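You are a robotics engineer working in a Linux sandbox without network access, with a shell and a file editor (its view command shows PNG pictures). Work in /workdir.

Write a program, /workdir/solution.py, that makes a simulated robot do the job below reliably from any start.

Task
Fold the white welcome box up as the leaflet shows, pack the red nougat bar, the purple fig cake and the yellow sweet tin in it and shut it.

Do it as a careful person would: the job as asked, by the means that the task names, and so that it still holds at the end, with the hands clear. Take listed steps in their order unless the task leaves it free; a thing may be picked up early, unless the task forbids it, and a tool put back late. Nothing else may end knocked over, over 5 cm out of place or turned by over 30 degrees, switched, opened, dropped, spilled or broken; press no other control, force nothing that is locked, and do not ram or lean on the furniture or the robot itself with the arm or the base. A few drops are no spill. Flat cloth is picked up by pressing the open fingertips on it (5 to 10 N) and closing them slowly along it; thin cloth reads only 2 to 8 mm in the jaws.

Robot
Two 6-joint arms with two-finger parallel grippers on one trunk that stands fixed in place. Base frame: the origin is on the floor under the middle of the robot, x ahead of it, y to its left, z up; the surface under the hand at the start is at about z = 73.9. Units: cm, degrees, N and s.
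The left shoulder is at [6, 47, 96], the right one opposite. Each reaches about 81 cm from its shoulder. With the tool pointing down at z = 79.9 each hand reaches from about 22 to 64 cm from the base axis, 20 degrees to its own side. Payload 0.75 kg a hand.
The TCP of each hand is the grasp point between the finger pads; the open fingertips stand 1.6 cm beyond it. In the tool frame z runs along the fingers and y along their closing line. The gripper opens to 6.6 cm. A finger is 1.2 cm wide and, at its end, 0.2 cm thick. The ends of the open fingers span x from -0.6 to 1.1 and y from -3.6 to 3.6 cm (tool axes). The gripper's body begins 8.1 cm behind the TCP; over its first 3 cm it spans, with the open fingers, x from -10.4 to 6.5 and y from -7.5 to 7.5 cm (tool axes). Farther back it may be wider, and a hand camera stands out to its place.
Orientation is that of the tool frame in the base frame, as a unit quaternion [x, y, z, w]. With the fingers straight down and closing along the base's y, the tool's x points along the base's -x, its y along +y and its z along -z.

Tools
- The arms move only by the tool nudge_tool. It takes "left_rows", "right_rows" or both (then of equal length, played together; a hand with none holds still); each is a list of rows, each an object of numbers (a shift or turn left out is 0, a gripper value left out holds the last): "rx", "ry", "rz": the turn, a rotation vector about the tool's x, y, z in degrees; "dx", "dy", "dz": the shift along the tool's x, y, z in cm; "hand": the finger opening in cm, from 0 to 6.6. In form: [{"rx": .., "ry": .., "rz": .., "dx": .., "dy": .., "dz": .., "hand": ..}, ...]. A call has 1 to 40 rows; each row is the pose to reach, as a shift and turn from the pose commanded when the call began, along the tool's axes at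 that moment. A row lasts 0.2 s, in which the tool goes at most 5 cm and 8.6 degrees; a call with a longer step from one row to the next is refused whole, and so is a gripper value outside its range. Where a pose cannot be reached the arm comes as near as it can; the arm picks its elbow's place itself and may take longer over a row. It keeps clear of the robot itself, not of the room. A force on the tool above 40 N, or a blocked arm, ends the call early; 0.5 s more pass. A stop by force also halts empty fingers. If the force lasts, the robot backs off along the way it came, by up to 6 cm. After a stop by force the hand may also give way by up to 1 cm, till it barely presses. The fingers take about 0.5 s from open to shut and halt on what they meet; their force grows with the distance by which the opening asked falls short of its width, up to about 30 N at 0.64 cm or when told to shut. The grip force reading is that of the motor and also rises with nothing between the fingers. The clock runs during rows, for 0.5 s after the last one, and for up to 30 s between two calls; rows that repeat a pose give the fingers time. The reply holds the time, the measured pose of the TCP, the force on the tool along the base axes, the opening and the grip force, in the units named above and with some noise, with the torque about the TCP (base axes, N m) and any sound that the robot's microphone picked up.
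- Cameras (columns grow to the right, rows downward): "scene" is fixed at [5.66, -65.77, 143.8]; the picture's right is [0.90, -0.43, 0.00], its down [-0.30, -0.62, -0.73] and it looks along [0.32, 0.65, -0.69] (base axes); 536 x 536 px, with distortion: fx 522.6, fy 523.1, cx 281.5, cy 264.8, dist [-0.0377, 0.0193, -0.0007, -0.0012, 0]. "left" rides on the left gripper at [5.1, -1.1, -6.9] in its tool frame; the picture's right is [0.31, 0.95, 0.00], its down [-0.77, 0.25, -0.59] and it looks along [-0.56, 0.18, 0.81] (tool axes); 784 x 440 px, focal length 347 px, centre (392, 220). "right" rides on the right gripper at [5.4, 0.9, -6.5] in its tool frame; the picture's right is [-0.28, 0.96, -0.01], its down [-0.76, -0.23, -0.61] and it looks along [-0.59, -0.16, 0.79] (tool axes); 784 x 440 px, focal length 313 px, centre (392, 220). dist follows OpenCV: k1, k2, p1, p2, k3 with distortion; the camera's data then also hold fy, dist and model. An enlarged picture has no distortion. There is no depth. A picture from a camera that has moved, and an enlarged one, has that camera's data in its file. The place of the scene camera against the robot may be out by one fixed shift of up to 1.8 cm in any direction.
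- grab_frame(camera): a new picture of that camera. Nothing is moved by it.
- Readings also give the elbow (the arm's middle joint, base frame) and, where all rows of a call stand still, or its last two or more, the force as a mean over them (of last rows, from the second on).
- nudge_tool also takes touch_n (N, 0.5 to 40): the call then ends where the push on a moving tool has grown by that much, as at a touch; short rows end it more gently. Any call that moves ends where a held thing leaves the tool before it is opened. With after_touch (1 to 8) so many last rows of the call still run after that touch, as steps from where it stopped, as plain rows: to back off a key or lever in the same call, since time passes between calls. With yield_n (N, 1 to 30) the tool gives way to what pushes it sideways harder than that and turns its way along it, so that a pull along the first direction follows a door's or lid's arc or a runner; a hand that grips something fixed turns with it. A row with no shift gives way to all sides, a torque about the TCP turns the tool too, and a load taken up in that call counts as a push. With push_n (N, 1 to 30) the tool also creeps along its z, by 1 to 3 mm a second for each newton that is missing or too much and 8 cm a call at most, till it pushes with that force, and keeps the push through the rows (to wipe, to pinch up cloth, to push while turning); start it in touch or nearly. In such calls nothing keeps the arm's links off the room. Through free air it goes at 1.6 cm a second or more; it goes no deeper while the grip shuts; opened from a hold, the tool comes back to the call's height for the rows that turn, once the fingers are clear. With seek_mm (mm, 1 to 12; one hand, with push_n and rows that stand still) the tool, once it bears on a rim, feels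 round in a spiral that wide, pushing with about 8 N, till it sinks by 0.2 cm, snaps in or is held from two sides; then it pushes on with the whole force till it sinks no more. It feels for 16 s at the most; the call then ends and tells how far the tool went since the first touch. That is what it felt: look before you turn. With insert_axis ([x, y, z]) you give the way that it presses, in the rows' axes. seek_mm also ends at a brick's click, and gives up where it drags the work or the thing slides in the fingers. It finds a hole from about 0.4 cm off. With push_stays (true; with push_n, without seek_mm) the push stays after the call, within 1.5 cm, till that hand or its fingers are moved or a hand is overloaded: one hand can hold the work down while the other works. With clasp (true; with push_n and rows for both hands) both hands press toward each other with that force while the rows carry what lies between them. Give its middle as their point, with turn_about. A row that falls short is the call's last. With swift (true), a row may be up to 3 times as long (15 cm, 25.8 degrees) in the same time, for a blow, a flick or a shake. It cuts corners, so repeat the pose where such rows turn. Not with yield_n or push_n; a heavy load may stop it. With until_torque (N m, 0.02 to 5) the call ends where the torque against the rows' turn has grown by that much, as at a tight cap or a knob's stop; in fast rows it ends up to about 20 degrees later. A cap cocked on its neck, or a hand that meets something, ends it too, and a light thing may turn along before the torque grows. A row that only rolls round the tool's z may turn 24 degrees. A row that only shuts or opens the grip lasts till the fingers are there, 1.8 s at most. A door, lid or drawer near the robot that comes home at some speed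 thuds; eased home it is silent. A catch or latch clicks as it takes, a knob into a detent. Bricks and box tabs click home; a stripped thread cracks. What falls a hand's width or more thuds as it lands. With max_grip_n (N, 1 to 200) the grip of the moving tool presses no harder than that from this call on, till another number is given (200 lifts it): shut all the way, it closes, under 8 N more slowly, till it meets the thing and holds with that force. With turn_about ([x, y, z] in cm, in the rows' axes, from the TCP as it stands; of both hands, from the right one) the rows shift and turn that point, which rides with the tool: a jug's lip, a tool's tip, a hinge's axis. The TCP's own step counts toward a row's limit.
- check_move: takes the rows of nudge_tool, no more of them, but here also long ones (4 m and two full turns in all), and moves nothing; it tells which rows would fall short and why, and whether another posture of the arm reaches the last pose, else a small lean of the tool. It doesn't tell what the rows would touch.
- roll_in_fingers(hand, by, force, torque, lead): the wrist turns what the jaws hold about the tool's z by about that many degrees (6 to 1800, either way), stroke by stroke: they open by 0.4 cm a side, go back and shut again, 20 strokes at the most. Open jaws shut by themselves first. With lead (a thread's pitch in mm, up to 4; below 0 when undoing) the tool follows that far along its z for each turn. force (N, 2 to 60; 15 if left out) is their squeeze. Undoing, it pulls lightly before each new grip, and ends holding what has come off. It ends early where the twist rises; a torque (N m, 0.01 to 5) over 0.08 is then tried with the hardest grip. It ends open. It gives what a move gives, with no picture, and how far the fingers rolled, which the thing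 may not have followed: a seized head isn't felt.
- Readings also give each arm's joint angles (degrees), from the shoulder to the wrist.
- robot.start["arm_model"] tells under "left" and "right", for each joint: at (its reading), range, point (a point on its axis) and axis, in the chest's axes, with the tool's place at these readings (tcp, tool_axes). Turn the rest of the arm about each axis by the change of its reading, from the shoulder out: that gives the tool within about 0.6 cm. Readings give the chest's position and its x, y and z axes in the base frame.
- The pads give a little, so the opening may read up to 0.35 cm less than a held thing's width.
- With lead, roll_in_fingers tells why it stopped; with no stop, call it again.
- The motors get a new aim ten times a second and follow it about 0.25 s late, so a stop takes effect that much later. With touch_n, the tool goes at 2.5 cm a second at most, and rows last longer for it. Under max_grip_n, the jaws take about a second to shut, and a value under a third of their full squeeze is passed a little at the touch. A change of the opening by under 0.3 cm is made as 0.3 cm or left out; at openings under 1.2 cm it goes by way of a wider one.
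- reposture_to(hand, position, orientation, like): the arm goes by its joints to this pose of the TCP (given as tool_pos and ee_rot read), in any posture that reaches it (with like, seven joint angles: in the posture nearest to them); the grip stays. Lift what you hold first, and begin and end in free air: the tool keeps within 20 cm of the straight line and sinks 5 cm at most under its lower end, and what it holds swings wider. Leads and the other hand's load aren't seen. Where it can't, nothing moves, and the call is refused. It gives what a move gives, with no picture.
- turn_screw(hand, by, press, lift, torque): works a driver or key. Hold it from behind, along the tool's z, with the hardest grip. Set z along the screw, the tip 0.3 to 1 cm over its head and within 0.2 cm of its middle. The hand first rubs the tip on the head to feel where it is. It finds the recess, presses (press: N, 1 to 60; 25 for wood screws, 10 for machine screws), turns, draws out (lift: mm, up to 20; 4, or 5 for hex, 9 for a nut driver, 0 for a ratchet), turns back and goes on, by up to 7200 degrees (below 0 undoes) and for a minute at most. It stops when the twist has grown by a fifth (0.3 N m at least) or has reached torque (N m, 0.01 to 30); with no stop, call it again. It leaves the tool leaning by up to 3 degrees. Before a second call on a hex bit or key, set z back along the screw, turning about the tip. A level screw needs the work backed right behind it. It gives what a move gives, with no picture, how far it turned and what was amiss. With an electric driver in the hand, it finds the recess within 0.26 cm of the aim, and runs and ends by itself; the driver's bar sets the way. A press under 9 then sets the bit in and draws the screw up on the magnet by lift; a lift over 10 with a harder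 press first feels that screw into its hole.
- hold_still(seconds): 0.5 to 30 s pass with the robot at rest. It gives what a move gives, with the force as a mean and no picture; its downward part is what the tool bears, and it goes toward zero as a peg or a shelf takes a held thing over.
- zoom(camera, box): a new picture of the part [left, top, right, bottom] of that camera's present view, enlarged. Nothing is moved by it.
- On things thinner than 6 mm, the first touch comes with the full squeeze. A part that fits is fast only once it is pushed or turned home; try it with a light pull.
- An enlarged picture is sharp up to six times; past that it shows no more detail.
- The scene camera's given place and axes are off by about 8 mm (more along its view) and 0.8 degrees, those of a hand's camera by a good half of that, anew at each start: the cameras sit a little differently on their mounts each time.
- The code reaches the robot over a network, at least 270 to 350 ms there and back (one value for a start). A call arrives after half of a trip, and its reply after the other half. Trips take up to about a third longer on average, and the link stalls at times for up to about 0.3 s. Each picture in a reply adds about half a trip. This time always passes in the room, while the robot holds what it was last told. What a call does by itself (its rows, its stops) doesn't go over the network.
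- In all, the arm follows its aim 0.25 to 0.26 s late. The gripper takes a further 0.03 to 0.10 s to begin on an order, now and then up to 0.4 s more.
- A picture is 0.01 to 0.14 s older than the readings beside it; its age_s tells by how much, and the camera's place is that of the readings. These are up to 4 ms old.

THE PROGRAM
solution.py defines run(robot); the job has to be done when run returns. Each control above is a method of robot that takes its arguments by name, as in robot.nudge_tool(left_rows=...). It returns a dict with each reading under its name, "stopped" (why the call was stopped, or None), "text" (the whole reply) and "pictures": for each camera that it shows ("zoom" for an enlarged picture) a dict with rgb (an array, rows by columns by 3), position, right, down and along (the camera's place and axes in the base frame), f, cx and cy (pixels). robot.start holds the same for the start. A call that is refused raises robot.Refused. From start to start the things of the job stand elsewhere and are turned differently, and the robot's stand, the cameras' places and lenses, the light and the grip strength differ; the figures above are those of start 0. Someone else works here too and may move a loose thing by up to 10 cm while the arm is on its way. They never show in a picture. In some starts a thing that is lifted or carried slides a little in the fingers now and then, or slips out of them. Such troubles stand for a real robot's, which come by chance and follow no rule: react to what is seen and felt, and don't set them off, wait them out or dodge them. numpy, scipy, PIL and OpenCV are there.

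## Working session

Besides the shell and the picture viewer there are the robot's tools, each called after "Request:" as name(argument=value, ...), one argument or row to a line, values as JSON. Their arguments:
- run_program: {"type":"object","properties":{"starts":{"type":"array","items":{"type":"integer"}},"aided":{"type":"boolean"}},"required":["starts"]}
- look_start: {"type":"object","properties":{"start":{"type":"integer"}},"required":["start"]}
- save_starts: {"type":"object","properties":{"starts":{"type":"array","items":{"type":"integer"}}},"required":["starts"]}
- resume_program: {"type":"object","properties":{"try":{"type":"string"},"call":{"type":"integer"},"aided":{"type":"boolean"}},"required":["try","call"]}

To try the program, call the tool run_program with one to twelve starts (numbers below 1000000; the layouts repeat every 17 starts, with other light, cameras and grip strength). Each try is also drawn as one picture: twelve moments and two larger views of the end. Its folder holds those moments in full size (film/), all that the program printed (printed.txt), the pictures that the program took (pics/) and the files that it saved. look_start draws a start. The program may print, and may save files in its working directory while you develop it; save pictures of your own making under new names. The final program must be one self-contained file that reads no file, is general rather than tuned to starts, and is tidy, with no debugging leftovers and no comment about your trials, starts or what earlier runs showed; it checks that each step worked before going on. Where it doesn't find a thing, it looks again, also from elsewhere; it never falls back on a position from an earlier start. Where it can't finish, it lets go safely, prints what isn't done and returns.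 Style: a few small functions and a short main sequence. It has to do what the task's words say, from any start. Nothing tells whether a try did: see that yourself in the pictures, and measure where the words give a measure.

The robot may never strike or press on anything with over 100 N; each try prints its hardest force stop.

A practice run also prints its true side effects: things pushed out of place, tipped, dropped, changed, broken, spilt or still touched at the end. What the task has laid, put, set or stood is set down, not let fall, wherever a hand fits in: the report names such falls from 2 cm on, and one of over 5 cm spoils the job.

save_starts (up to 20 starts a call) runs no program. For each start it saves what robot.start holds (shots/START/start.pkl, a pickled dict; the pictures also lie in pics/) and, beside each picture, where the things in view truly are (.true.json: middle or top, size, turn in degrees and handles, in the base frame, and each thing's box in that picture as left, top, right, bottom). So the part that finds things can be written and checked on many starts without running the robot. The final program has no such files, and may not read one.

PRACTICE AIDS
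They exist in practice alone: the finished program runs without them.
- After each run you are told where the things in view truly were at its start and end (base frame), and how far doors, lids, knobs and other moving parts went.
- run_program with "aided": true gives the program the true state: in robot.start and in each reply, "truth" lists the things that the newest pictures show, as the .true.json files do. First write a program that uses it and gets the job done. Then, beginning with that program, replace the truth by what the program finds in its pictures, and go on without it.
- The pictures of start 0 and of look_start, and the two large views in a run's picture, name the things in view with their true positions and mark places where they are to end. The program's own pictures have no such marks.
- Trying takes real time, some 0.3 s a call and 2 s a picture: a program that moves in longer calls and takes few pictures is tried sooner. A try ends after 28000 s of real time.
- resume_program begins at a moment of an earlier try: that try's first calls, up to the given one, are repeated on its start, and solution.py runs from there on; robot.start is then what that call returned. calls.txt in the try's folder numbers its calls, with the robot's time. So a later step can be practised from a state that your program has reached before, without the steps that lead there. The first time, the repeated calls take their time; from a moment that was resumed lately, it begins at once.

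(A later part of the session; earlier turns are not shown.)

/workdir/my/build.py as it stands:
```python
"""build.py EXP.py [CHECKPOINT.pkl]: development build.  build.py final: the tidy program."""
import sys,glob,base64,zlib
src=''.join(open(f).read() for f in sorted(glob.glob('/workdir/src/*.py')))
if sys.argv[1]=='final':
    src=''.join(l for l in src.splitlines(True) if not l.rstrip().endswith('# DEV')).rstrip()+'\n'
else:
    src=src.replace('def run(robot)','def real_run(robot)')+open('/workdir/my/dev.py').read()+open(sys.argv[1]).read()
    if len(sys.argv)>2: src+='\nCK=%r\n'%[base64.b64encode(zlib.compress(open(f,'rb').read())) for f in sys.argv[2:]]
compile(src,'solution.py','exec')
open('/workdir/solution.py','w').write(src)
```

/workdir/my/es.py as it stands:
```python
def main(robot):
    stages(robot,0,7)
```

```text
start 206: the program ran to its end; ended at 632 s after 263 calls; force stops 1, the hardest at 40 N; side effects: gift back is still touched; picture: runs/076_start206/film.png
truly, at the start (base frame, cm): white welcome box middle [43.4, -11.7, 74.6], turned 155.0 degrees; red nougat bar middle [33.3, 12.5, 75.4], turned -111.0 degrees; white welcome box inside top [43.3, -11.8, 74.7], turned 155.0 degrees; purple fig cake middle [47.6, 21.5, 75.4], turned 66.0 degrees; yellow sweet tin middle [40.0, 11.4, 75.4], turned 51.0 degrees; white welcome box right back ear middle [29.0, -17.3, 74.6], turned to 0.0 degrees (shut 90.0, open 0.0); white welcome box right side middle [33.7, -7.2, 74.6], turned to -0.0 degrees (shut 90.0, open 0.0); white welcome box back wall middle [38.7, -21.8, 74.6], turned to -0.0 degrees (shut 90.0, open 0.0); white welcome box right lid wing middle [25.3, -27.8, 74.6], turned to 0.0 degrees (shut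 90.0, open 0.0); white welcome box right front ear middle [38.4, 3.1, 74.6], turned to -0.0 degrees (shut 90.0, open 0.0); white welcome box lid middle [34.2, -31.6, 74.6], turned to 0.0 degrees (shut 90.0, open 0.0); white welcome box front wall middle [48.1, -1.5, 74.6], turned to -0.0 degrees (shut 90.0, open 0.0); white welcome box left back ear middle [48.4, -26.3, 74.6], turned to 0.0 degrees (shut 90.0, open 0.0); white welcome box left side middle [53.1, -16.1, 74.6], turned to -0.0 degrees (shut 90.0, open 0.0); white welcome box wall top middle [49.3, 1.2, 74.6], turned to -0.0 degrees (shut 90.0, open 0.0); white welcome box left lid wing middle [42.8, -35.9, 74.6], turned to 0.0 degrees (shut 90.0, open 0.0)
truly, at the end (base frame, cm): white welcome box middle [37.7, -30.5, 109.1], turned 179.0 degrees; red nougat bar middle [32.7, 32.3, 75.4], turned -90.0 degrees; purple fig cake middle [40.7, 31.5, 75.4], turned 60.0 degrees; yellow sweet tin middle [38.5, 40.4, 75.4], turned 86.0 degrees; white welcome box right back ear middle [31.0, -41.2, 101.3], turned to 24.1 degrees (shut 90.0, open 0.0); white welcome box back wall middle [37.3, -41.7, 109.2], turned to -3.1 degrees (shut 90.0, open 0.0); white welcome box right side middle [32.3, -30.3, 100.1], turned to 27.3 degrees (shut 90.0, open 0.0); white welcome box right lid wing middle [33.5, -52.6, 100.3], turned to 0.1 degrees (shut 90.0, open 0.0); white welcome box lid middle [37.6, -52.4, 109.1], turned to -2.1 degrees (shut 90.0, open 0.0); white welcome box left back ear middle [38.4, -41.5, 118.1], turned to 5.4 degrees (shut 90.0, open 0.0); white welcome box left side middle [39.2, -30.4, 118.1], turned to 76.2 degrees (shut 90.0, open 0.0); white welcome box left lid wing middle [41.6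, -52.7, 117.8], turned to 0.1 degrees (shut 90.0, open 0.0); white welcome box right front ear middle [32.8, -19.1, 100.0], turned to 0.8 degrees (shut 90.0, open 0.0); white welcome box lid flap middle [37.9, -62.6, 108.9], turned to 0.5 degrees (shut 90.0, open 0.0); white welcome box front wall middle [38.3, -19.2, 108.9], turned to 0.4 degrees (shut 90.0, open 0.0); white welcome box wall top middle [38.4, -16.4, 108.9], turned to 0.5 degrees (shut 90.0, open 0.0)
truly, parts that move: white welcome box right back ear turns from 90 (shut) to 0 (open) degrees: 0 at the start, -0.1 to 53.2 on the way, 24.1 at the end; white welcome box right side turns from 90 (shut) to 0 (open) degrees: -0 at the start, -0 to 59.3 on the way, 27.3 at the end; white welcome box back wall turns from 90 (shut) to 0 (open) degrees: -0 at the start, -3.5 to 4.9 on the way, -3.1 at the end; white welcome box right lid wing turns from 90 (shut) to 0 (open) degrees: 0 at the start, 0 to 0.1 on the way, 0.1 at the end; white welcome box right front ear turns from 90 (shut) to 0 (open) degrees: -0 at the start, -0 to 1.3 on the way, 0.8 at the end; white welcome box lid turns from 90 (shut) to 0 (open) degrees: 0 at the start, -2.1 to 0.1 on the way, -2.1 at the end; white welcome box front wall turns from 90 (shut) to 0 (open) degrees: -0 at the start, -0 to 1 on the way, 0.4 at the end; white welcome box left back ear turns from 90 (shut) to 0 (open) degrees: 0 at the start, -5.1 to 52.9 on the way, 5.4 at the end
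Stopped, as the box cannot be made out. Not done: fold the sides up, fold the ears in, roll the front wall over, fold the wings and the flap in, raise the back wall and the lid, pack the sweets, shut the lid

start 207: the program ran to its end; ended at 1608 s after 603 calls; force stops 1, the hardest at 40 N; side effects: none; picture: runs/076_start207/film.png
truly, at the start (base frame, cm): white welcome box middle [31.2, -18.4, 73.8], turned 170.0 degrees; red nougat bar middle [22.5, 12.9, 74.6], turned 67.0 degrees; white welcome box inside top [31.2, -18.6, 74.0], turned 170.0 degrees; purple fig cake middle [37.6, 10.1, 74.7], turned 109.0 degrees; yellow sweet tin middle [40.5, 21.8, 74.7], turned 32.0 degrees; white welcome box left side middle [41.7, -20.3, 73.8], turned to -0.0 degrees (shut 90.0, open 0.0); white welcome box left front ear middle [43.7, -9.3, 73.8], turned to -0.0 degrees (shut 90.0, open 0.0); white welcome box front wall middle [33.2, -7.4, 73.8], turned to -0.0 degrees (shut 90.0, open 0.0); tennis ball middle [50.6, 12.6, 77.4], turned 104.0 degrees; white welcome box left back ear middle [39.7, -31.3, 73.8], turned to 0.0 degrees (shut 90.0, open 0.0); white welcome box wall top middle [33.7, -4.5, 73.8], turned to -0.0 degrees (shut 90.0, open 0.0); white welcome box back wall middle [29.2, -29.4, 73.8], turned to -0.0 degrees (shut 90.0, open 0.0); box leaflet middle [59.2, -30.4, 87.0], turned -93.0 degrees; white welcome box inner wall middle [34.2, -1.7, 73.8], turned to -0.0 degrees (shut 90.0, open 0.0); white welcome box right side middle [20.6, -16.5, 73.8], turned to -0.0 degrees (shut 90.0, open 0.0); blue trinket dish middle [50.6, 12.6, 74.7], turned -76.0 degrees
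truly, at the end (base frame, cm): white welcome box middle [37.0, -0.3, 73.8], turned -179.0 degrees; red nougat bar middle [33.3, 31.9, 74.6], turned 98.0 degrees; white welcome box inside top [37.0, -0.5, 74.0], turned -179.0 degrees; purple fig cake middle [41.6, 30.8, 74.7], turned 120.0 degrees; yellow sweet tin middle [39.4, 40.0, 74.7], turned 63.0 degrees; white welcome box lid flap middle [37.6, -27.2, 87.5], turned to 51.7 degrees (shut 90.0, open 0.0); white welcome box right lid wing middle [29.9, -19.5, 82.8], turned to 95.5 degrees (shut 90.0, open 0.0); white welcome box lid middle [37.4, -20.1, 81.0], turned to -0.3 degrees (shut 90.0, open 0.0); white welcome box left lid wing middle [44.9, -19.2, 82.8], turned to 97.5 degrees (shut 90.0, open 0.0); box leaflet middle [59.2, -30.4, 87.0], turned -93.0 degrees; white welcome box wall top middle [36.8, 8.1, 79.0], turned to 85.5 degrees (shut 90.0, open 0.0); white welcome box back wall middle [37.2, -11.1, 75.2], turned to 32.9 degrees (shut 90.0, open 0.0); white welcome box front wall middle [36.8, 8.4, 76.4], turned to 89.5 degrees (shut 90.0, open 0.0); white welcome box right front ear middle [31.6, 7.9, 76.4], turned to 89.6 degrees (shut 90.0, open 0.0); white welcome box inner wall middle [36.8, 7.7, 76.5], turned to 93.7 degrees (shut 90.0, open 0.0); white welcome box right back ear middle [31.9, -8.9, 76.4], turned to 86.2 degrees (shut 90.0, open 0.0)
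truly, parts that move: white welcome box left side turns from 90 (shut) to 0 (open) degrees: -0 at the start, -0.2 to 141.9 on the way, 89.1 at the end; white welcome box left front ear turns from 90 (shut) to 0 (open) degrees: -0 at the start, -10.3 to 161.9 on the way, 89.6 at the end; white welcome box front wall turns from 90 (shut) to 0 (open) degrees: -0 at the start, -0.2 to 90.6 on the way, 89.5 at the end; white welcome box left back ear turns from 90 (shut) to 0 (open) degrees: 0 at the start, -10.8 to 161.4 on the way, 88.3 at the end; white welcome box wall top turns from 90 (shut) to 0 (open) degrees: -0 at the start, -0 to 97 on the way, 85.5 at the end; white welcome box back wall turns from 90 (shut) to 0 (open) degrees: -0 at the start, -9.5 to 90.5 on the way, 32.9 at the end; white welcome box inner wall turns from 90 (shut) to 0 (open) degrees: -0 at the start, -0 to 100.1 on the way, 93.7 at the end; white welcome box right side turns from 90 (shut) to 0 (open) degrees: -0 at the start, -0.1 to 136.8 on the way, 90.5 at the end
Stopped, as the box cannot be made out. Not done: pack the sweets, shut the lid

start 208: the program ran to its end; ended at 917 s after 373 calls; force stops 0; side effects: none; picture: runs/076_start208/film.png
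truly, at the start (base frame, cm): white welcome box middle [36.8, -10.9, 73.2], turned -161.0 degrees; red nougat bar middle [28.2, 13.5, 74.0], turned -113.0 degrees; white welcome box inside top [36.8, -11.1, 73.4], turned -161.0 degrees; purple fig cake middle [42.7, 16.3, 74.1], turned 82.0 degrees; yellow sweet tin middle [43.0, 25.1, 74.1], turned -114.0 degrees; white welcome box right side middle [26.6, -14.4, 73.2], turned to -0.0 degrees (shut 90.0, open 0.0); white welcome box front wall middle [33.1, -0.3, 73.2], turned to -0.0 degrees (shut 90.0, open 0.0); white welcome box back wall middle [40.4, -21.6, 73.2], turned to -0.0 degrees (shut 90.0, open 0.0); white welcome box right front ear middle [23.0, -3.8, 73.2], turned to -0.0 degrees (shut 90.0, open 0.0); white welcome box right back ear middle [30.2, -25.0, 73.2], turned to 0.0 degrees (shut 90.0, open 0.0); white welcome box left side middle [46.9, -7.5, 73.2], turned to -0.0 degrees (shut 90.0, open 0.0); white welcome box wall top middle [32.2, 2.4, 73.2], turned to -0.0 degrees (shut 90.0, open 0.0); white welcome box inner wall middle [31.3, 5.1, 73.2], turned to -0.0 degrees (shut 90.0, open 0.0); white welcome box left front ear middle [43.2, 3.2, 73.2], turned to -0.0 degrees (shut 90.0, open 0.0); white welcome box left back ear middle [50.5, -18.1, 73.2], turned to 0.0 degrees (shut 90.0, open 0.0); tennis ball middle [66.3, 24.0, 76.8], turned 59.0 degrees
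truly, at the end (base frame, cm): white welcome box middle [36.7, -12.5, 73.2], turned 180.0 degrees; red nougat bar middle [33.0, 31.8, 74.0], turned -90.0 degrees; white welcome box inside top [36.7, -12.6, 73.4], turned 180.0 degrees; purple fig cake middle [41.0, 33.0, 74.1], turned 90.0 degrees; yellow sweet tin middle [28.5, 41.9, 74.1], turned -94.0 degrees; white welcome box right front ear middle [28.0, -1.1, 75.7], turned to -1.3 degrees (shut 90.0, open 0.0); white welcome box inner wall middle [36.8, 4.5, 73.3], turned to 0.1 degrees (shut 90.0, open 0.0); white welcome box wall top middle [36.8, 1.7, 73.2], turned to 0.5 degrees (shut 90.0, open 0.0); white welcome box front wall middle [36.8, -1.2, 73.2], turned to -0.1 degrees (shut 90.0, open 0.0); white welcome box left front ear middle [45.5, -1.3, 75.7], turned to -0.1 degrees (shut 90.0, open 0.0); white welcome box lid middle [36.6, -34.4, 73.2], turned to 0.0 degrees (shut 90.0, open 0.0); white welcome box right back ear middle [28.1, -23.6, 75.8], turned to 4.2 degrees (shut 90.0, open 0.0); white welcome box left back ear middle [45.3, -23.7, 75.7], turned to 0.6 degrees (shut 90.0, open 0.0); white welcome box right side middle [28.0, -12.4, 75.8], turned to 77.7 degrees (shut 90.0, open 0.0); white welcome box back wall middle [36.6, -23.7, 73.2], turned to 0.0 degrees (shut 90.0, open 0.0); white welcome box left lid wing middle [46.2, -34.8, 73.3], turned to 1.0 degrees (shut 90.0, open 0.0)
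truly, parts that move: white welcome box right side turns from 90 (shut) to 0 (open) degrees: -0 at the start, -0.1 to 138 on the way, 77.7 at the end; white welcome box front wall turns from 90 (shut) to 0 (open) degrees: -0 at the start, -0.8 to 1 on the way, -0.1 at the end; white welcome box back wall turns from 90 (shut) to 0 (open) degrees: -0 at the start, -0.6 to 6 on the way, 0 at the end; white welcome box right front ear turns from 90 (shut) to 0 (open) degrees: -0 at the start, -9.1 to 1.3 on the way, -1.3 at the end; white welcome box right back ear turns from 90 (shut) to 0 (open) degrees: 0 at the start, -10.7 to 53.2 on the way, 4.2 at the end; white welcome box left side turns from 90 (shut) to 0 (open) degrees: -0 at the start, -0.1 to 140.8 on the way, 77.9 at the end; white welcome box wall top turns from 90 (shut) to 0 (open) degrees: -0 at the start, -0.1 to 0.8 on the way, 0.5 at the end; white welcome box inner wall turns from 90 (shut) to 0 (open) degrees: -0 at the start, -0 to 0.4 on the way, 0.1 at the end
Stopped, as an ear does not stay in. Not done: fold the ears in, roll the front wall over, fold the wings and the flap in, raise the back wall and the lid, pack the sweets, shut the lid

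start 209: the program ran to its end; ended at 1639 s after 633 calls; force stops 0; side effects: none; picture: runs/076_start209/film.png
truly, at the start (base frame, cm): white welcome box middle [44.4, -16.1, 74.4], turned -173.0 degrees; red nougat bar middle [28.2, 9.2, 75.2], turned -108.0 degrees; white welcome box inside top [44.4, -16.3, 74.5], turned -173.0 degrees; purple fig cake middle [44.3, 10.0, 75.2], turned 17.0 degrees; yellow sweet tin middle [34.8, 9.1, 75.2], turned -111.0 degrees; white welcome box right side middle [33.8, -17.5, 74.4], turned to -0.0 degrees (shut 90.0, open 0.0); white welcome box right front ear middle [32.4, -6.3, 74.4], turned to -0.0 degrees (shut 90.0, open 0.0); white welcome box front wall middle [43.0, -5.0, 74.4], turned to -0.0 degrees (shut 90.0, open 0.0); white welcome box right back ear middle [35.2, -28.6, 74.4], turned to 0.0 degrees (shut 90.0, open 0.0); white welcome box back wall middle [45.8, -27.3, 74.4], turned to -0.0 degrees (shut 90.0, open 0.0); white welcome box wall top middle [42.7, -2.1, 74.4], turned to -0.0 degrees (shut 90.0, open 0.0); white welcome box left side middle [55.0, -14.8, 74.4], turned to -0.0 degrees (shut 90.0, open 0.0); white welcome box inner wall middle [42.3, 0.7, 74.4], turned to -0.0 degrees (shut 90.0, open 0.0); white welcome box left front ear middle [53.6, -3.7, 74.4], turned to -0.0 degrees (shut 90.0, open 0.0); white welcome box left back ear middle [56.4, -25.9, 74.4], turned to 0.0 degrees (shut 90.0, open 0.0); white welcome box right lid wing middle [37.5, -39.4, 74.4], turned to 0.0 degrees (shut 90.0, open 0.0)
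truly, at the end (base frame, cm): white welcome box middle [35.8, 2.6, 74.4], turned -178.0 degrees; white welcome box wall top middle [35.4, 10.9, 79.5], turned to 87.2 degrees (shut 90.0, open 0.0); white welcome box front wall middle [35.4, 11.2, 76.9], turned to 89.4 degrees (shut 90.0, open 0.0); white welcome box inner wall middle [35.4, 10.5, 77.0], turned to 92.0 degrees (shut 90.0, open 0.0); white welcome box lid middle [35.8, 1.9, 79.1], turned to 94.6 degrees (shut 90.0, open 0.0); white welcome box right side middle [27.6, 2.2, 76.9], turned to 90.1 degrees (shut 90.0, open 0.0); white welcome box right lid wing middle [28.3, 1.8, 77.2], turned to 94.4 degrees (shut 90.0, open 0.0); white welcome box left lid wing middle [43.4, 2.4, 77.2], turned to 94.3 degrees (shut 90.0, open 0.0); white welcome box left side middle [43.9, 2.9, 76.9], turned to 89.6 degrees (shut 90.0, open 0.0); tennis ball middle [57.0, 15.3, 77.9], turned 20.0 degrees; blue trinket dish middle [57.0, 15.3, 75.2], turned -160.0 degrees; white welcome box back wall middle [36.2, -6.2, 76.9], turned to 87.7 degrees (shut 90.0, open 0.0); box leaflet middle [74.0, -15.5, 87.5], turned -93.0 degrees
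truly, parts that move: white welcome box right side turns from 90 (shut) to 0 (open) degrees: -0 at the start, -0 to 142 on the way, 90.1 at the end; white welcome box right front ear turns from 90 (shut) to 0 (open) degrees: -0 at the start, -14.8 to 161.9 on the way, 89.6 at the end; white welcome box front wall turns from 90 (shut) to 0 (open) degrees: -0 at the start, -0.4 to 90.6 on the way, 89.4 at the end; white welcome box right back ear turns from 90 (shut) to 0 (open) degrees: 0 at the start, -16.2 to 151.2 on the way, 89.5 at the end; white welcome box back wall turns from 90 (shut) to 0 (open) degrees: -0 at the start, -9.9 to 90.5 on the way, 87.7 at the end; white welcome box wall top turns from 90 (shut) to 0 (open) degrees: -0 at the start, -0 to 97 on the way, 87.2 at the end; white welcome box left side turns from 90 (shut) to 0 (open) degrees: -0 at the start, -0.2 to 140.3 on the way, 89.6 at the end; white welcome box inner wall turns from 90 (shut) to 0 (open) degrees: -0 at the start, -0 to 100.2 on the way, 92 at the end
The box is folded, packed and shut.

start 210: the program ran to its end; ended at 1787 s after 675 calls; force stops 0; side effects: none; picture: runs/076_start210/film.png
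truly, at the start (base frame, cm): white welcome box middle [42.3, -12.9, 73.9], turned 167.0 degrees; red nougat bar middle [54.3, 18.1, 74.7], turned 81.0 degrees; white welcome box inside top [42.3, -13.0, 74.1], turned 167.0 degrees; purple fig cake middle [44.1, 22.0, 74.8], turned -20.0 degrees; yellow sweet tin middle [30.1, 12.5, 74.8], turned 32.0 degrees; white welcome box right side middle [31.9, -10.4, 73.9], turned to -0.0 degrees (shut 90.0, open 0.0); white welcome box right front ear middle [34.5, 0.5, 73.9], turned to -0.0 degrees (shut 90.0, open 0.0); white welcome box right back ear middle [29.4, -21.3, 73.9], turned to 0.0 degrees (shut 90.0, open 0.0); white welcome box front wall middle [44.9, -1.9, 73.9], turned to -0.0 degrees (shut 90.0, open 0.0); white welcome box wall top middle [45.5, 0.9, 73.9], turned to -0.0 degrees (shut 90.0, open 0.0); white welcome box back wall middle [39.8, -23.8, 73.9], turned to -0.0 degrees (shut 90.0, open 0.0); white welcome box inner wall middle [46.2, 3.7, 73.9], turned to -0.0 degrees (shut 90.0, open 0.0); white welcome box left side middle [52.8, -15.3, 73.9], turned to -0.0 degrees (shut 90.0, open 0.0); white welcome box left front ear middle [55.3, -4.3, 73.9], turned to -0.0 degrees (shut 90.0, open 0.0); white welcome box left back ear middle [50.2, -26.2, 73.9], turned to 0.0 degrees (shut 90.0, open 0.0); white welcome box right lid wing middle [27.9, -32.4, 73.9], turned to 0.0 degrees (shut 90.0, open 0.0)
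truly, at the end (base frame, cm): white welcome box wall top middle [36.1, 10.2, 79.1], turned to 86.3 degrees (shut 90.0, open 0.0); white welcome box front wall middle [36.1, 10.6, 76.5], turned to 89.4 degrees (shut 90.0, open 0.0); white welcome box inner wall middle [36.1, 9.8, 76.6], turned to 92.9 degrees (shut 90.0, open 0.0); white welcome box lid flap middle [36.1, 9.4, 76.3], turned to 85.1 degrees (shut 90.0, open 0.0); white welcome box lid middle [36.4, 1.2, 78.7], turned to 94.6 degrees (shut 90.0, open 0.0); white welcome box right side middle [28.2, 1.6, 76.5], turned to 89.6 degrees (shut 90.0, open 0.0); white welcome box right lid wing middle [28.9, 1.2, 76.7], turned to 95.7 degrees (shut 90.0, open 0.0); white welcome box left side middle [44.5, 2.1, 76.5], turned to 89.6 degrees (shut 90.0, open 0.0); white welcome box back wall middle [36.7, -6.9, 76.5], turned to 87.7 degrees (shut 90.0, open 0.0); tennis ball middle [66.3, 20.7, 77.5], turned 97.0 degrees; blue trinket dish middle [66.3, 20.7, 74.8], turned -83.0 degrees; box leaflet middle [71.3, -8.2, 87.1], turned -86.0 degrees
truly, parts that move: white welcome box right side turns from 90 (shut) to 0 (open) degrees: -0 at the start, -0.2 to 138.4 on the way, 89.6 at the end; white welcome box right front ear turns from 90 (shut) to 0 (open) degrees: -0 at the start, -8.6 to 161.1 on the way, 89.6 at the end; white welcome box right back ear turns from 90 (shut) to 0 (open) degrees: 0 at the start, -9.6 to 161.4 on the way, 89.5 at the end; white welcome box front wall turns from 90 (shut) to 0 (open) degrees: -0 at the start, -0 to 90.6 on the way, 89.4 at the end; white welcome box wall top turns from 90 (shut) to 0 (open) degrees: -0 at the start, -0.1 to 92 on the way, 86.3 at the end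; white welcome box back wall turns from 90 (shut) to 0 (open) degrees: -0 at the start, -8.5 to 90.5 on the way, 87.7 at the end; white welcome box inner wall turns from 90 (shut) to 0 (open) degrees: -0 at the start, -0 to 101.8 on the way, 92.9 at the end; white welcome box left side turns from 90 (shut) to 0 (open) degrees: -0 at the start, -0.1 to 137.5 on the way, 89.6 at the end
The box is folded, packed and shut.

start 211: the program ran to its end; ended at 1666 s after 630 calls; force stops 0; side effects: none; picture: runs/076_start211/film.png
truly, at the start (base frame, cm): white welcome box middle [39.9, -21.7, 73.6], turned -158.0 degrees; red nougat bar middle [31.8, 19.9, 74.4], turned -54.0 degrees; white welcome box inside top [40.0, -21.9, 73.8], turned -158.0 degrees; purple fig cake middle [51.7, 19.6, 74.5], turned 109.0 degrees; yellow sweet tin middle [47.3, 7.5, 74.5], turned 78.0 degrees; white welcome box right side middle [30.0, -25.7, 73.6], turned to 0.0 degrees (shut 90.0, open 0.0); white welcome box back wall middle [44.1, -32.1, 73.6], turned to -0.0 degrees (shut 90.0, open 0.0); white welcome box front wall middle [35.8, -11.3, 73.6], turned to -0.0 degrees (shut 90.0, open 0.0); white welcome box left side middle [49.9, -17.7, 73.6], turned to -0.0 degrees (shut 90.0, open 0.0); white welcome box right back ear middle [34.1, -36.0, 73.6], turned to 0.0 degrees (shut 90.0, open 0.0); white welcome box wall top middle [34.7, -8.6, 73.6], turned to -0.0 degrees (shut 90.0, open 0.0); white welcome box right front ear middle [25.8, -15.2, 73.6], turned to -0.0 degrees (shut 90.0, open 0.0); white welcome box left back ear middle [54.0, -28.1, 73.6], turned to 0.0 degrees (shut 90.0, open 0.0); white welcome box left front ear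 middle [45.7, -7.3, 73.6], turned to -0.0 degrees (shut 90.0, open 0.0); white welcome box inner wall middle [33.7, -5.9, 73.6], turned to -0.0 degrees (shut 90.0, open 0.0); white welcome box lid middle [48.0, -42.1, 73.6], turned to 0.0 degrees (shut 90.0, open 0.0)
truly, at the end (base frame, cm): white welcome box wall top middle [36.9, 10.6, 78.7], turned to 87.4 degrees (shut 90.0, open 0.0); white welcome box front wall middle [36.8, 11.0, 76.2], turned to 89.4 degrees (shut 90.0, open 0.0); white welcome box inner wall middle [36.9, 10.3, 76.2], turned to 91.8 degrees (shut 90.0, open 0.0); white welcome box lid middle [37.1, 1.6, 78.4], turned to 94.6 degrees (shut 90.0, open 0.0); white welcome box right side middle [29.0, 2.0, 76.2], turned to 90.1 degrees (shut 90.0, open 0.0); white welcome box right lid wing middle [29.6, 1.6, 76.4], turned to 94.1 degrees (shut 90.0, open 0.0); white welcome box left lid wing middle [44.6, 2.1, 76.4], turned to 95.0 degrees (shut 90.0, open 0.0); white welcome box left side middle [45.3, 2.5, 76.2], turned to 89.7 degrees (shut 90.0, open 0.0); white welcome box back wall middle [37.4, -6.5, 76.2], turned to 87.7 degrees (shut 90.0, open 0.0); tennis ball middle [68.1, 16.4, 77.2], turned 116.0 degrees; blue trinket dish middle [68.1, 16.4, 74.5], turned -64.0 degrees; box leaflet middle [78.1, -19.7, 86.7], turned -80.0 degrees
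truly, parts that move: white welcome box right side turns from 90 (shut) to 0 (open) degrees: 0 at the start, -0.6 to 142.3 on the way, 90.1 at the end; white welcome box back wall turns from 90 (shut) to 0 (open) degrees: -0 at the start, -9.9 to 90.5 on the way, 87.7 at the end; white welcome box front wall turns from 90 (shut) to 0 (open) degrees: -0 at the start, -0.1 to 90.6 on the way, 89.4 at the end; white welcome box left side turns from 90 (shut) to 0 (open) degrees: -0 at the start, -0.5 to 140.7 on the way, 89.7 at the end; white welcome box right back ear turns from 90 (shut) to 0 (open) degrees: 0 at the start, -18.7 to 169.1 on the way, 89.5 at the end; white welcome box wall top turns from 90 (shut) to 0 (open) degrees: -0 at the start, -0 to 96.9 on the way, 87.4 at the end; white welcome box right front ear turns from 90 (shut) to 0 (open) degrees: -0 at the start, -16.9 to 161.2 on the way, 89.6 at the end; white welcome box left back ear turns from 90 (shut) to 0 (open) degrees: 0 at the start, -8.4 to 160.3 on the way, 89.5 at the end
The box is folded, packed and shut.
```

```bash
cd /workdir; ls runs/076_start206; sed -n '240,244p' runs/076_start206/calls.txt | cut -c1-400; cat my/dev.py; cat my/st.sh
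```

```text
calls.txt
film
film.png
pics
printed.txt
solution.py
240 573.0 s nudge_tool
241 575.3 s nudge_tool
242 577.5 s nudge_tool
243 582.1 s nudge_tool
244 587.8 s nudge_tool
# ---- development harness
import sys, pickle, base64, time, zlib, traceback
np.set_printoptions(precision=2,suppress=True,linewidth=220)
TRUE_NAMES={'front wall':'front','wall top':'top','inner wall':'inner','back wall':'back','lid':'lid','lid flap':'flap','left side':'side+','right side':'side-','left front ear':'front ear+','right front ear':'front ear-','left back ear':'back ear+','right back ear':'back ear-','left lid wing':'wing+','right lid wing':'wing-'}
def log(*a):
    with open('log.txt','a') as f: print(*a,file=f)
class Spy:
    def __init__(s,robot,n=0): s._r=robot; s.n=n; s.start=robot.start; s.Refused=robot.Refused; s.truth=robot.start.get('truth'); s.scene=robot.start.get('pictures',{}).get('scene'); s.t=0
    def __getattr__(s,k):
        def f(**kw):
            r=getattr(s._r,k)(**kw); s.n+=1; s.truth=r.get('truth',s.truth); s.t=r.get('time',s.t)
            for x in r.get('truth') or []:
                if x['name'] in ('tennis ball','blue trinket dish','box leaflet'):
                    c,n=THINGS.get(x['name'],(x['centre'],0))
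                    if norm(np.subtract(c,x['centre']))>.25: log('   !! MOVED',x['name'],n,c,s.n,x['centre'])
                    THINGS[x['name']]=x['centre'],s.n
            if k=='nudge_tool':
                fr=sys._getframe(1); names=[]
                while fr:
                    if fr.f_code.co_name not in ('play','send','move','stroke','repeat'): names.append('%s:%d'%(fr.f_code.co_name,fr.f_lineno-fr.f_code.co_firstlineno))
                    fr=fr.f_back
                with open('forces.txt','a') as o: print(s.n,'<'.join(names[:2]),*r['left_contact_force'],*r['right_contact_force'],file=o)
            for l in r['text'].split('\n'):
                if any(w in l for w in ('sound','heard','click','thud','stopped')): log('   !!',s.n,l[:200])
            return r
        return f
def truth(quiet=False):
    if not SPY.truth: return {}
    t={x['name'][18:]:x for x in SPY.truth if x['name'].startswith('white')}; b=t.get('',{})
    f={TRUE_NAMES[n]:x['now'] for n,x in t.items() if n in TRUE_NAMES}
    if not quiet: log('   TRUTH #%d %.0fs'%(SPY.n,SPY.t),b.get('centre'),wrap(b.get('yaw',180)-180),b.get('tilt'),' '.join('%s=%.0f'%(n.replace(' ear','E'),f[n]) for n in NAMES if abs(f.get(n,0))>0.9))
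    return f
def show(rig,B=np.eye(4),hands=HANDS):
    for h in hands:
        a=rig.arms[h]; T=inv(B)@a.tip_pose(); log('  ',h[0],'tip',T[:3,3],'err',(T-inv(B)@a.tip_pose(a.goal))[:3,3],'F',rig.reply[h+'_contact_force'],'w',a.width,'q',np.round(a.q).astype(int))
def zoom(p,half=16):
    c=SPY.scene; d=np.asarray(p)-c['position']; z=d@c['along']
    u=c['cx']+c['f']*(d@c['right'])/z; v=c['cy']+c['f']*(d@c['down'])/z; k=c['f']*half/z
    return SPY.zoom(camera='scene',box=[int(max(0,u-k)),int(max(0,v-k)),int(min(536,u+k)),int(min(536,v+k))])
class _P(pickle.Pickler):
    def persistent_id(s,o):
        if o is SPY: return 'SPY'
        if isinstance(o,type) and globals().get(o.__name__) is o and o.__module__==Rig.__module__: return o.__name__
class _U(pickle.Unpickler):
    def persistent_load(s,k): return globals()[k]
def checkpoint(name,state):
    with open(f'ck_{name}.pkl','wb') as f: _P(f).dump((SPY.n,{k:v for k,v in SPY.scene.items() if k!='rgb'},state))
    log('CHECKPOINT',name,'call',SPY.n,'time',SPY.t)
def restore():
    import io
    S=SPY.start
    def miss(c):
        A=c[2][0].arms
        if 'left_tool_pos' in S: return sum(norm(a.tool[:3,3]-S[h+'_tool_pos']) for h,a in A.items())
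        return sum(norm(A[h].tool@A[h].mount-camera_pose(p)) for h,p in S['pictures'].items() if h in A)
    SPY.n,SPY.scene,state=min((_U(io.BytesIO(zlib.decompress(base64.b64decode(c)))).load() for c in CK),key=miss); log('restored',SPY.n); return state
def run(robot):
    global SPY
    SPY=Spy(robot)
    try: main(SPY)
    except Exception: log(traceback.format_exc()[-900:])
def keep(hand,picture,T):
    with open('views.txt','a') as f: print(SPY.n,hand,picture['f'],*picture['position'],*T[:3].ravel(),file=f)
DRY=False; PEEK=True; THINGS={}
def things():
    return {x['name']:x for x in SPY.truth or []}
def peek(rig,hand,*names):
    if DRY or not SPY.truth or not PEEK: return ''
    rig.view(hand); t=truth(1)
    return ' '.join('%s=%.0f'%(n.replace(' ear','E'),t[n]) for n in names if n in t)
def seen(box,share,loose):
    t=truth(1); b=things().get('white welcome box'); f=sys._getframe(1).f_locals
    if not f['far']:
        with open('tracks.pkl','ab') as o: pickle.dump((SPY.n,len(f['views']),f['before'],f['groups'],t,b),o)
    log('  see #%d %.2f'%(SPY.n,share),box.T[:2,3],'%.1f'%rotvec(box.T)[2],'err %s'%np.round(box.T[:2,3]-b['centre'][:2],1) if b else '',
        ' '.join('%s=%.0f%s'%(n.replace(' ear','E'),box.folds[n],'/%.0f'%t[n] if n in t and abs(t[n]-box.folds[n])>2 else '') for n in box.folds if n in loose or abs(t.get(n,box.folds[n])-box.folds[n])>6))
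def residuals(sv):
    for h,arm in sv.rig.arms.items():
        r=[]
        for a,q,place,camera,_ in sv.views:
            if a is arm and place==len(sv.places)-1:
                A=sv.blank@camera@inv(arm.mount)@pose(p=arm.tip); B=arm.tip_pose(q); r.append([*(A-B)[:3,3],norm(rotvec(inv(A)@B))])
        if r: log('resid',h,len(r),np.sqrt(np.mean(np.square(r),0)),arm.errors[:6])
def stages(robot,first,last):
    if first==0: rig=Rig(robot); box=get_ready(rig); checkpoint(0,(rig,box)); first=1
    else: rig,box=restore()
    for i in range(first,last+1):
        STEPS[i-1][1](rig,box); checkpoint(i,(rig,box))
def servo(a):
    if not DRY:
        with open('servo.txt','a') as f: print(SPY.n,int(a.name=='right'),*np.round(np.r_[a.goal,a.q-a.goal,a.direction,(a.tip_pose()-a.target)[:3,3]],3),file=f)
def rejoin(robot,rig,n,hands=HANDS):
    """take up the arms' state after a resume at call n"""
    SPY.n=n; rig.read(robot.start)
    for h in hands:
        a=rig.arms[h]; a.grip=a.width; rig.anchor(a,a.aim_at(a.q,np.zeros(3)))
def st(rig,box,tag='',names=('front','top','inner','side+','side-','front ear+','front ear-','back ear+','back ear-'),hand='left'):
    if DRY: return
    o=[]
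    for h,a in rig.arms.items(): o+=[h[0],(inv(box.T)@(a.tip_pose()-a.target))[:3,3],np.round(rig.reply[h+'_contact_force']).astype(int),a.width]
    p=peek(rig,hand,*names); b=things().get('white welcome box',{})
    log(tag,p,b.get('centre'),wrap(b.get('yaw',180)-180),*o)
#!/bin/bash
# st.sh FIRST LAST [RUNDIR..] : dev build running stages FIRST..LAST (resume from one of the RUNDIRs' checkpoints)
cd /workdir; printf "def main(robot):\n    stages(robot,$1,$2)\n$EXTRA\n" > my/es.py; k=$(($1-1)); shift 2; cks=
for d in "$@"; do cks="$cks runs/$d/ck_$k.pkl"; echo $d $(grep "CHECKPOINT $k" runs/$d/log.txt); done
python3 my/build.py my/es.py $cks
```

```bash
cd /workdir && sed -n '1,/^def take_front/p' src/f_fold.py
```

```text
# ---------------------------------------------------------------- handling the box

OWN_SIDE = {'left': 1, 'right': -1}


def withdraw(rig, box, hand, away=20, height=17, aside=0):
    """Take a hand up and back to where its camera overlooks the box."""
    side, (x, y) = OWN_SIDE[hand], box.T[:2, 3]
    if hand == 'right' and box.folds['front'] > 80 and box.folds['lid'] < 80:
        away += 14                              # the lid is next
    T = pose(aim(-UP, [0, side, 0]), [np.clip(x + aside, 29, 36 - 3 * side), side * max(side * y + away, 3), box.level(height)])
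    rig.travel(hand, [T], OPEN, box.level(8))


def look(rig, box, hands, *loose, aside=0):
    """Bring the box up to date from the cameras of some hands, if need be from other places."""
    for place in ((20, 17), (16, 25), (28, 22)):
        for hand in hands:
            withdraw(rig, box, hand, *place, aside)
        if track(box, [rig.view(hand) for hand in hands], loose):
            return
    raise Failed('the box cannot be made out')


def let_go(rig):
    """Ease the fingers open and draw both hands back."""
    for hand, arm in rig.arms.items():
        T, arm.grip = arm.tip_pose(), arm.width
        keys = [Key(T @ pose(p=[0, 0, -back]), min(arm.width + wider, OPEN), speed=back / 2)
                for back, wider in ((0.4, 0.5), (1.2, 2), (7, 2))]
        with suppress(Stopped):
            rig.move(options={'max_grip_n': 200}, **{hand: keys})


def repeat(rig, stroke, check, tries, what):
    """Do a stroke until the check after it passes."""
    for _ in range(tries):
        try:
            stroke()
        except Stopped:
            log('   !! STOPPED', traceback.format_exc().split('in stroke')[-1][:150], repr(sys.exc_info()[1])[:90])  # DEV
            let_go(rig)
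        if check():
            return
    raise Failed(what)


def pinning(box, hand, y, lean=0., toward=0.):
    """Pose of a hand with its open fingertips on the box's middle line, leaning toward its shoulder."""
    way = unit([-toward, OWN_SIDE[hand], 0])
    return pose(aim(-UP - lean * way, way), apply(box.T, [0, y, HALF + 0.5 * lean]))


def pin(rig, hand, T, force=14):
    """Hold the box down at a pose; returns that pose at the height where the fingertips met the card."""
    rig.travel(hand, [shifted(T, UP), T], OPEN, T[2, 3] + 9)
    rig.move(speed=0.4, **{hand: [Key(T, push=-f * UP) for f in (0, 4, force)]})
    return shifted(T, (rig.arms[hand].tip_pose() - T)[2, 3] * UP)


def feel_card(rig, box, hand):
    """Press on the card to learn how far the fingertips truly stand out."""
    arm, T = rig.arms[hand], pinning(box, hand, 10 * OWN_SIDE[hand])
    pin(rig, hand, T)
    for _ in range(3):
        log('~feel', hand, round(arm.tip_pose()[2, 3] - T[2, 3], 2))  # DEV
        arm.tip[2] += arm.tip_pose()[2, 3] - T[2, 3]
        rig.move(speed=0.4, **{hand: Key(T, push=-14 * UP)})
    rig.move(speed=0.5, **{hand: [T, shifted(T, UP)]})


def slide(rig, box, pins, way):
    """Drag the box under the fingertips of one hand or both through some poses."""
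    force, keys = 18 - 4.5 * len(pins), {}
    for hand, T in pins.items():
        T = pin(rig, hand, T, force)
        points = [apply(B @ inv(box.T), T[:3, 3]) for B in [box.T] + way]
        keys[hand] = [Key(pose(T[:3, :3], p), push=force * (0.32 * unit(b - a) - UP))
                      for a, b in zip(points, points[1:]) for p in (a, b)]
    rig.move(speed=1, **keys)
    arms = [rig.arms[hand] for hand in pins]
    for _ in range(2):
        if max(norm(arm.lag[:2]) for arm in arms) > 0.6:
            log('~lag', [arm.lag for arm in arms])  # DEV
            rig.move(**{arm.name: Key(arm.target, push=arm.push - arm.lag * [2, 3, 0]) for arm in arms})
    rig.move(**{hand: [shifted(rig.arms[hand].tip_pose(), z * UP) for z in (0, 1)] for hand in pins})
    log('~drag', list(pins), way[-1][:2, 3])  # DEV
    box.T = way[-1]
    look(rig, box, list(pins))


def place(rig, box, x, y):
    """Slide the box to a place; as long as its front lies flat, a second hand also turns it square."""
    goal = pose(p=[x, y, box.level(0)])
    for slack in (1, 1, 1, 1.2, 1.4, 1.6, 2):
        off, askew = (goal - box.T)[:3, 3], norm(rotvec(box.T)) > 4 * slack and box.folds['front'] < 10
        if abs(off[0]) < slack and abs(off[1]) < 2 * slack and not askew:
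            return
        helpers = [pinning(box, 'left', 16, lean, 0.4) for lean in (0.35, 0.6)]
        helpers = [T for T in helpers if askew and rig.arms['left'].reaches(T, shifted(T, 9 * UP))]
        pins = [T for T in (pinning(box, 'right', at, 0.02 * (16 + at)) for at in (-16, -12, -8, -5)) if clears_trunk(T)]
        if helpers and pins:
            slide(rig, box, {'right': pins[0], 'left': helpers[0]},
                  [blend(box.T, shifted(goal, [0, 3, 0]), t / 4) for t in range(1, 5)] + [goal])
        else:
            slide(rig, box, {'right': pinning(box, 'right', -4)}, [shifted(box.T, off * (0.4 if askew else 1))])
    raise Failed('the box cannot be slid into place')


def take_side(rig, box, hand, along, lean, z):
    """Grip the near side from above, which also sets it upright."""
    side = OWN_SIDE[hand]
    T = box.T @ pose(aim([0, -lean * side, -1], [0, -side, 0]), [-8.15, along, z])
    rig.travel(hand, [shifted(T, -0.7 * box.T[:3, 0])], 4, box.level(9))
    rig.move(speed=0.3, rest=3, **{hand: Key(T, 0)})
    return T


def leave_side(rig, box, hand, back=6):
    eased = shifted(rig.arms[hand].tip_pose(), 0.2 * UP)
    T = shifted(eased, -0.7 * box.T[:3, 0])
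    rig.move(**{hand: [eased, eased, Key(T, 4, speed=0.4), T @ pose(p=[0, 0, -back])]})


def take_front(rig, box, x, y):
```

```bash
cd /workdir && cat > my/lastp.py <<'E'
"""lastp.py RUN n cols width [skip]: the last pictures of a run"""
import sys,glob
from PIL import Image,ImageDraw
n,cols,w=map(int,sys.argv[2:5]); skip=int(sys.argv[5]) if len(sys.argv)>5 else 0
fs=sorted(glob.glob(sys.argv[1]+'/pics/*.png')); fs=fs[len(fs)-n-skip:len(fs)-skip]
h=w*440//784; W=Image.new('RGB',(w*cols,h*((n+cols-1)//cols)))
for j,f in enumerate(fs):
    i=Image.open(f).convert('RGB').resize((w,h)); ImageDraw.Draw(i).text((3,3),f.split('/')[-1],fill=(255,0,0),font_size=16); W.paste(i,(w*(j%cols),h*(j//cols)))
W.save('/workdir/my/m.png')
E
python3 my/lastp.py runs/076_start206 9 3 480; cp my/m.png my/m1.png; python3 my/lastp.py runs/076_start208 12 3 480; cp my/m.png my/m2.png;  python3 my/lastp.py runs/076_start207 9 3 480; sed -n '/^def take_front/,/^def hold_sides/p' src/f_fold.py
```

```text
def take_front(rig, box, x, y):
    """Grip the front wall with the left hand and slide the box to a place; returns the hand's key for a tipped box."""
    grip, goal = pose(aim([0.25, 0, -1], [-1, 0, 0]), [0, -0.5, 1.9]), pose(p=[x, y, box.level(0)])

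    def held(T, tip=0):
        return Key(T @ pose(rot(x=-tip), [0, 8.8, -HALF]) @ grip, 0, -4 * UP)

    rig.travel('left', [held(box.T).T, held(goal).T, held(goal, 15).T], 4, box.level(9))
    rig.move(speed=1, left=[Key(held(box.T).T, 0)] * 5 + [held(goal)])
    box.T = shifted(goal, rig.arms['left'].lag * [1, 1, 0])
    rig.move(left=held(box.T))
    return partial(held, box.T)


def leave_front(rig):
    T = rig.arms['left'].tip_pose()
    rig.move(left=[Key(T, 3)] * 3 + [shifted(T, 6 * UP)])


# ---------------------------------------------------------------- folding

def pinch(C, R, tilt, back, width, grip, force, z=HALF, pull=0.):
    """Key frame of a hand with one fingertip behind a crease and the other toward the panel's edge."""
    turned = rot(y=-tilt) @ R
    finger = [-back, 0, z + 0.5 * abs(R[2, 0]) + 0.15 * sin(tilt)]
    return Key(C @ pose(turned, finger + np.sign(turned[0, 1]) * turned[:, 1] * width / 2), grip, -force * (UP + pull * C[:3, 0]))


def prise(rig, box, name, along, length, facing, press=16, lean=0., pull=0., held=None):
    """Bend a low panel up: one finger presses behind the crease, the other takes the edge, and the hand rolls.

    If the left hand holds the box, it first tips it, so that the edge comes to lie well up the finger."""
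    arm, C, R = rig.arms['right'], box.crease(name, along), aim([0, lean, -1], [0, facing, 0])
    reach, top = length * cos(22 if held else box.folds[name]), 52
    back = min(OPEN - reach - 0.5, 0.9)
    least = (reach - 0.15) * (box.folds[name] > 11)     # keeps the fingertip out of the crease

    def key(tilt, grip, force, z=HALF):
        return pinch(C, R, tilt, back + 0.8 * bool(held), grip or back + reach - 0.3 * (tilt / 50) ** 2, grip or least, force, z, pull)

    if held:
        ready = pinch(C, R, -20, 5.7 - length, OPEN, OPEN, 0, 2.6)
        rig.travel('right', [ready.T] + [key(tilt, 0, 0).T for tilt in (0, top / 2, top)], OPEN, box.level(8))
        rig.move(speed=1, left=held(11))
        rig.move(speed=0.4, rest=2, right=key(-20, length + 0.8, 0, 2.1))
        rig.move(speed=0.3, right=[key(-1.5, back + reach, force) for force in (2, 5, press)],
                 left=[held(tip) for tip in (7, 3, 0)])
    else:
        wide = min(back + reach + 0.7, OPEN)
        rig.travel('right', [key(tilt, wide, 0, 1).T for tilt in (0, top / 2, top)], wide, box.level(8))
        rig.move(speed=0.3, right=[key(-1.5, wide, force) for force in (0, 5, press)])
    miss = (inv(C) @ (arm.tip_pose() - arm.target))[:3, 3]; peek(rig, 'right')  # DEV
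    with suppress(Stopped):                     # the end of the roll is as hard as the arm allows
        rig.move(rest=0, options={'max_grip_n': press / 2},
                 right=[key(tilt, 0, press) for tilt in [-1.5] * 7 + [*np.linspace(0, top, 9)[1:]]])
    log('prise', name, miss, 'w', arm.width, rig.reply['right_grip_force'], peek(rig, 'right', name))  # DEV
    arm.grip = arm.width + 0.35
    eased = key(top, 0, 0).T
    rig.move(speed=1, rest=10, options={'max_grip_n': 200},
             right=[shifted(eased @ pose(p=[0, 0, -out]), 0.4 * out * UP) for out in (0, 0.5, 0.9)]
             + [key(top - 15, OPEN, 0, 1.3), key(0, OPEN, 0, 1.6)])


def overfold(rig, box, name, along, length, facing, top, roll=45):
    """Fold a raised panel far past upright: one fingertip holds the card down behind it while the hand rolls and shuts."""
    C, R, low = box.crease(name, along), aim(-UP, [0, facing, 0]), box.folds[name]
    back = min(OPEN - length * cos(low) - 0.6, 4.1 if roll > 40 else 5.7)

    def key(a, force, z=HALF):
        if a < 90 + roll:
            tilt = np.interp(a, [low, max(low + 15, 85), 90 + roll], [0, min(7 * back, 0.7 * roll), roll])
            width = length * sin(90 + tilt - a) + back * cos(tilt)
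        else:
            x, y = back + back * sin(roll) * cos(a), back * sin(roll) * sin(a)
            tilt, width = atan2(y, x), np.hypot(x, y)
        return pinch(C, R, tilt, back, min(width, OPEN), min(width, OPEN) - sin(a) * force / 100, force, z)

    rig.travel('right', [key(a, 0, 1).T for a in (0, 100, 135)], OPEN, box.level(8))
    rig.move(speed=0.3, right=[key(0, force) for force in (0, 5, 15)])
    rig.move(speed=0.5, rest=3, right=[key(a, 10 + a / 15) for a in np.linspace(low, top, 12)])
    log('over', name, top, peek(rig, 'right', name), rig.arms['right'].width, rig.reply['right_contact_force'])  # DEV
    rig.move(speed=0.5, right=[key(a, a / 15) for a in np.linspace(top, top / 2, 9)] + [key(0, 0, 1)])


def fold_side(rig, box, sign):
    """Prise a side up, first by its back ear, and overfold it until it stands."""
    side, ear = (name + ('+' if sign > 0 else '-') for name in ('side', 'back ear'))

    def stroke():
        if box.folds[side] > 30:
            place(rig, box, 35.6 - 1.4 * sign, -15.5)
            overfold(rig, box, side, 4.5, 5.15, -sign, 135 if box.folds[side] < 55 else 150)
            return
        place(rig, box, 35.5 - 2 * sign, -14)
        if box.folds[side] > 11:
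            prise(rig, box, side, -6, 5.15, -sign)
        elif box.folds[ear] > 14:
            prise(rig, box, side, -10.6, 5, -sign, pull=0.1 + 0.1 * sign)
        else:
            prise(rig, box, ear, sign * 10.9, 5.66, sign, 14, 0.25 * sign)

    def stands():
        look(rig, box, ['right'], angles(side, 0, min(box.folds[side] + 48, 95)), angles(ear, -3, 48), aside=6 * sign - 1)
        return box.folds[side] > 73

    repeat(rig, stroke, stands, 14, 'a side does not stand up')


def fold_sides(rig, box):
    for sign in (1, -1):
        fold_side(rig, box, sign)


def tuck_ear(rig, box, hand, name):
    """Take an ear round its crease with one finger, the other behind the side, and nip the two together."""
    side = PANELS[name][0]
    C = box.crease(name, np.sign(PANELS[side][1][0]) * 11.4, {side: 86})

    def key(a, away=0):
        middle, down = rot(y=-a / 2) @ UP, [-0.27, -np.sign(C[2, 1]), 0]
        reach = 3.2 * sin(a / 2) - 1.2 - 0.15 * cos(a / 2) - away
        return Key(C @ pose(aim(down, -middle), reach * middle), 6.4 * cos(a / 2) + 0.2)

    rig.travel(hand, [key(-15, 1).T] + [key(a).T for a in (0, 60, 120, 180)], OPEN, box.level(9))
    rig.move(speed=1, rest=3, **{hand: [key(a) for a in np.linspace(-15, 164, 12)]})
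    log('tuck', name, peek(rig, hand, name), rig.arms[hand].width, rig.reply[hand + '_grip_force'])  # DEV
    rig.move(speed=1.5, **{hand: [key(a) for a in np.linspace(164, 60, 6)] + [shifted(key(60, 0.5).T, 4 * UP)]})


def fold_ear(rig, box, name, x, y):
    """One hand pins the blank while the other tucks an ear in."""
    hand, helper, at, lean = ('left', 'right', -17, 0.2) if 'front' in name else ('right', 'left', 13, 0.3)

    def stroke():
        place(rig, box, x, y)
        pin(rig, helper, pinning(box, helper, at, lean))
        tuck_ear(rig, box, hand, name)

    def tucked():
        look(rig, box, [helper, hand], angles(name, 0, 120))
        return box.folds[name] > 78

    repeat(rig, stroke, tucked, 4, 'an ear does not stay in')


def fold_ears(rig, box):
    for name, x, y in (('back ear-', 37, -13), ('front ear-', 37, -13), ('back ear+', 33.5, -9), ('front ear+', 33.5, -9)):
        fold_ear(rig, box, name, x, y)


def on_inner_wall(box, front, over, x, force, backed=True):
    """Key frame of the left hand with one fingertip on the inner wall and, if backed, the other behind the front wall."""
    def panel(front):
        top = min(0.8 * over, 84)
        return inv(box.T) @ box.panel('inner', {'front': front, 'top': top, 'inner': over - top})

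    point, tilt = [x, np.interp(over, [120, 160], [17.6, 19]), -0.2], min(35, 0.8 * (160 - over)) if backed else 45
    behind = np.interp(over, [65, 100], [11.5, 9])      # that finger stays clear until it is well below the wall's top
    width = backed * min((behind - apply(panel(90), point)[1]) / cos(tilt), OPEN)
    R = aim([0, -sin(tilt), -cos(tilt)], [-1, 0, 0])
    push = box.T[:3, :3] @ rot(x=min(front + over, 180)) @ UP
    return Key(box.T @ pose(R, apply(panel(front), point) + R[:, 1] * width / 2), width, force * push)


def raise_front(rig, box):
    """One hand lifts the box by a side; a finger of the other gets under the front wall, raises it and bends its top over."""
    C, R = box.crease('front', -5), rot(y=45) @ aim(-UP, [0, 1, 0])

    def under(a, radius=8.8):
        return C @ pose(R, rot(y=-a) @ [radius, 0, 0])

    steps = [(a, 0, 2) for a in (35, 50, 65, 80, 90)] + [(90, a, 5) for a in range(15, 76, 15)] + [(90, 45, 0), (65, 35, 0), (35, 25, 0)]
    keys = [on_inner_wall(box, front, over, -5, force, False) for front, over, force in steps]
    rig.travel('left', [under(2.5, 13), under(3), keys[9].T], 0, box.level(9))
    hold = take_side(rig, box, 'right', -1, 0.25, 2)
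    rig.move(speed=1, right=shifted(hold, 4.5 * UP))
    rig.move(speed=1, left=[under(3, 9.7), under(15, 9), under(25)], right=[shifted(hold, 4.5 * UP)] * 2 + [hold])
    rig.move(speed=1.2, left=keys, right=[Key(hold, push=key.push * [-1, -1, 0] - 5 * UP) for key in keys])
    leave_side(rig, box, 'right')


def hold_sides(rig, box):
```

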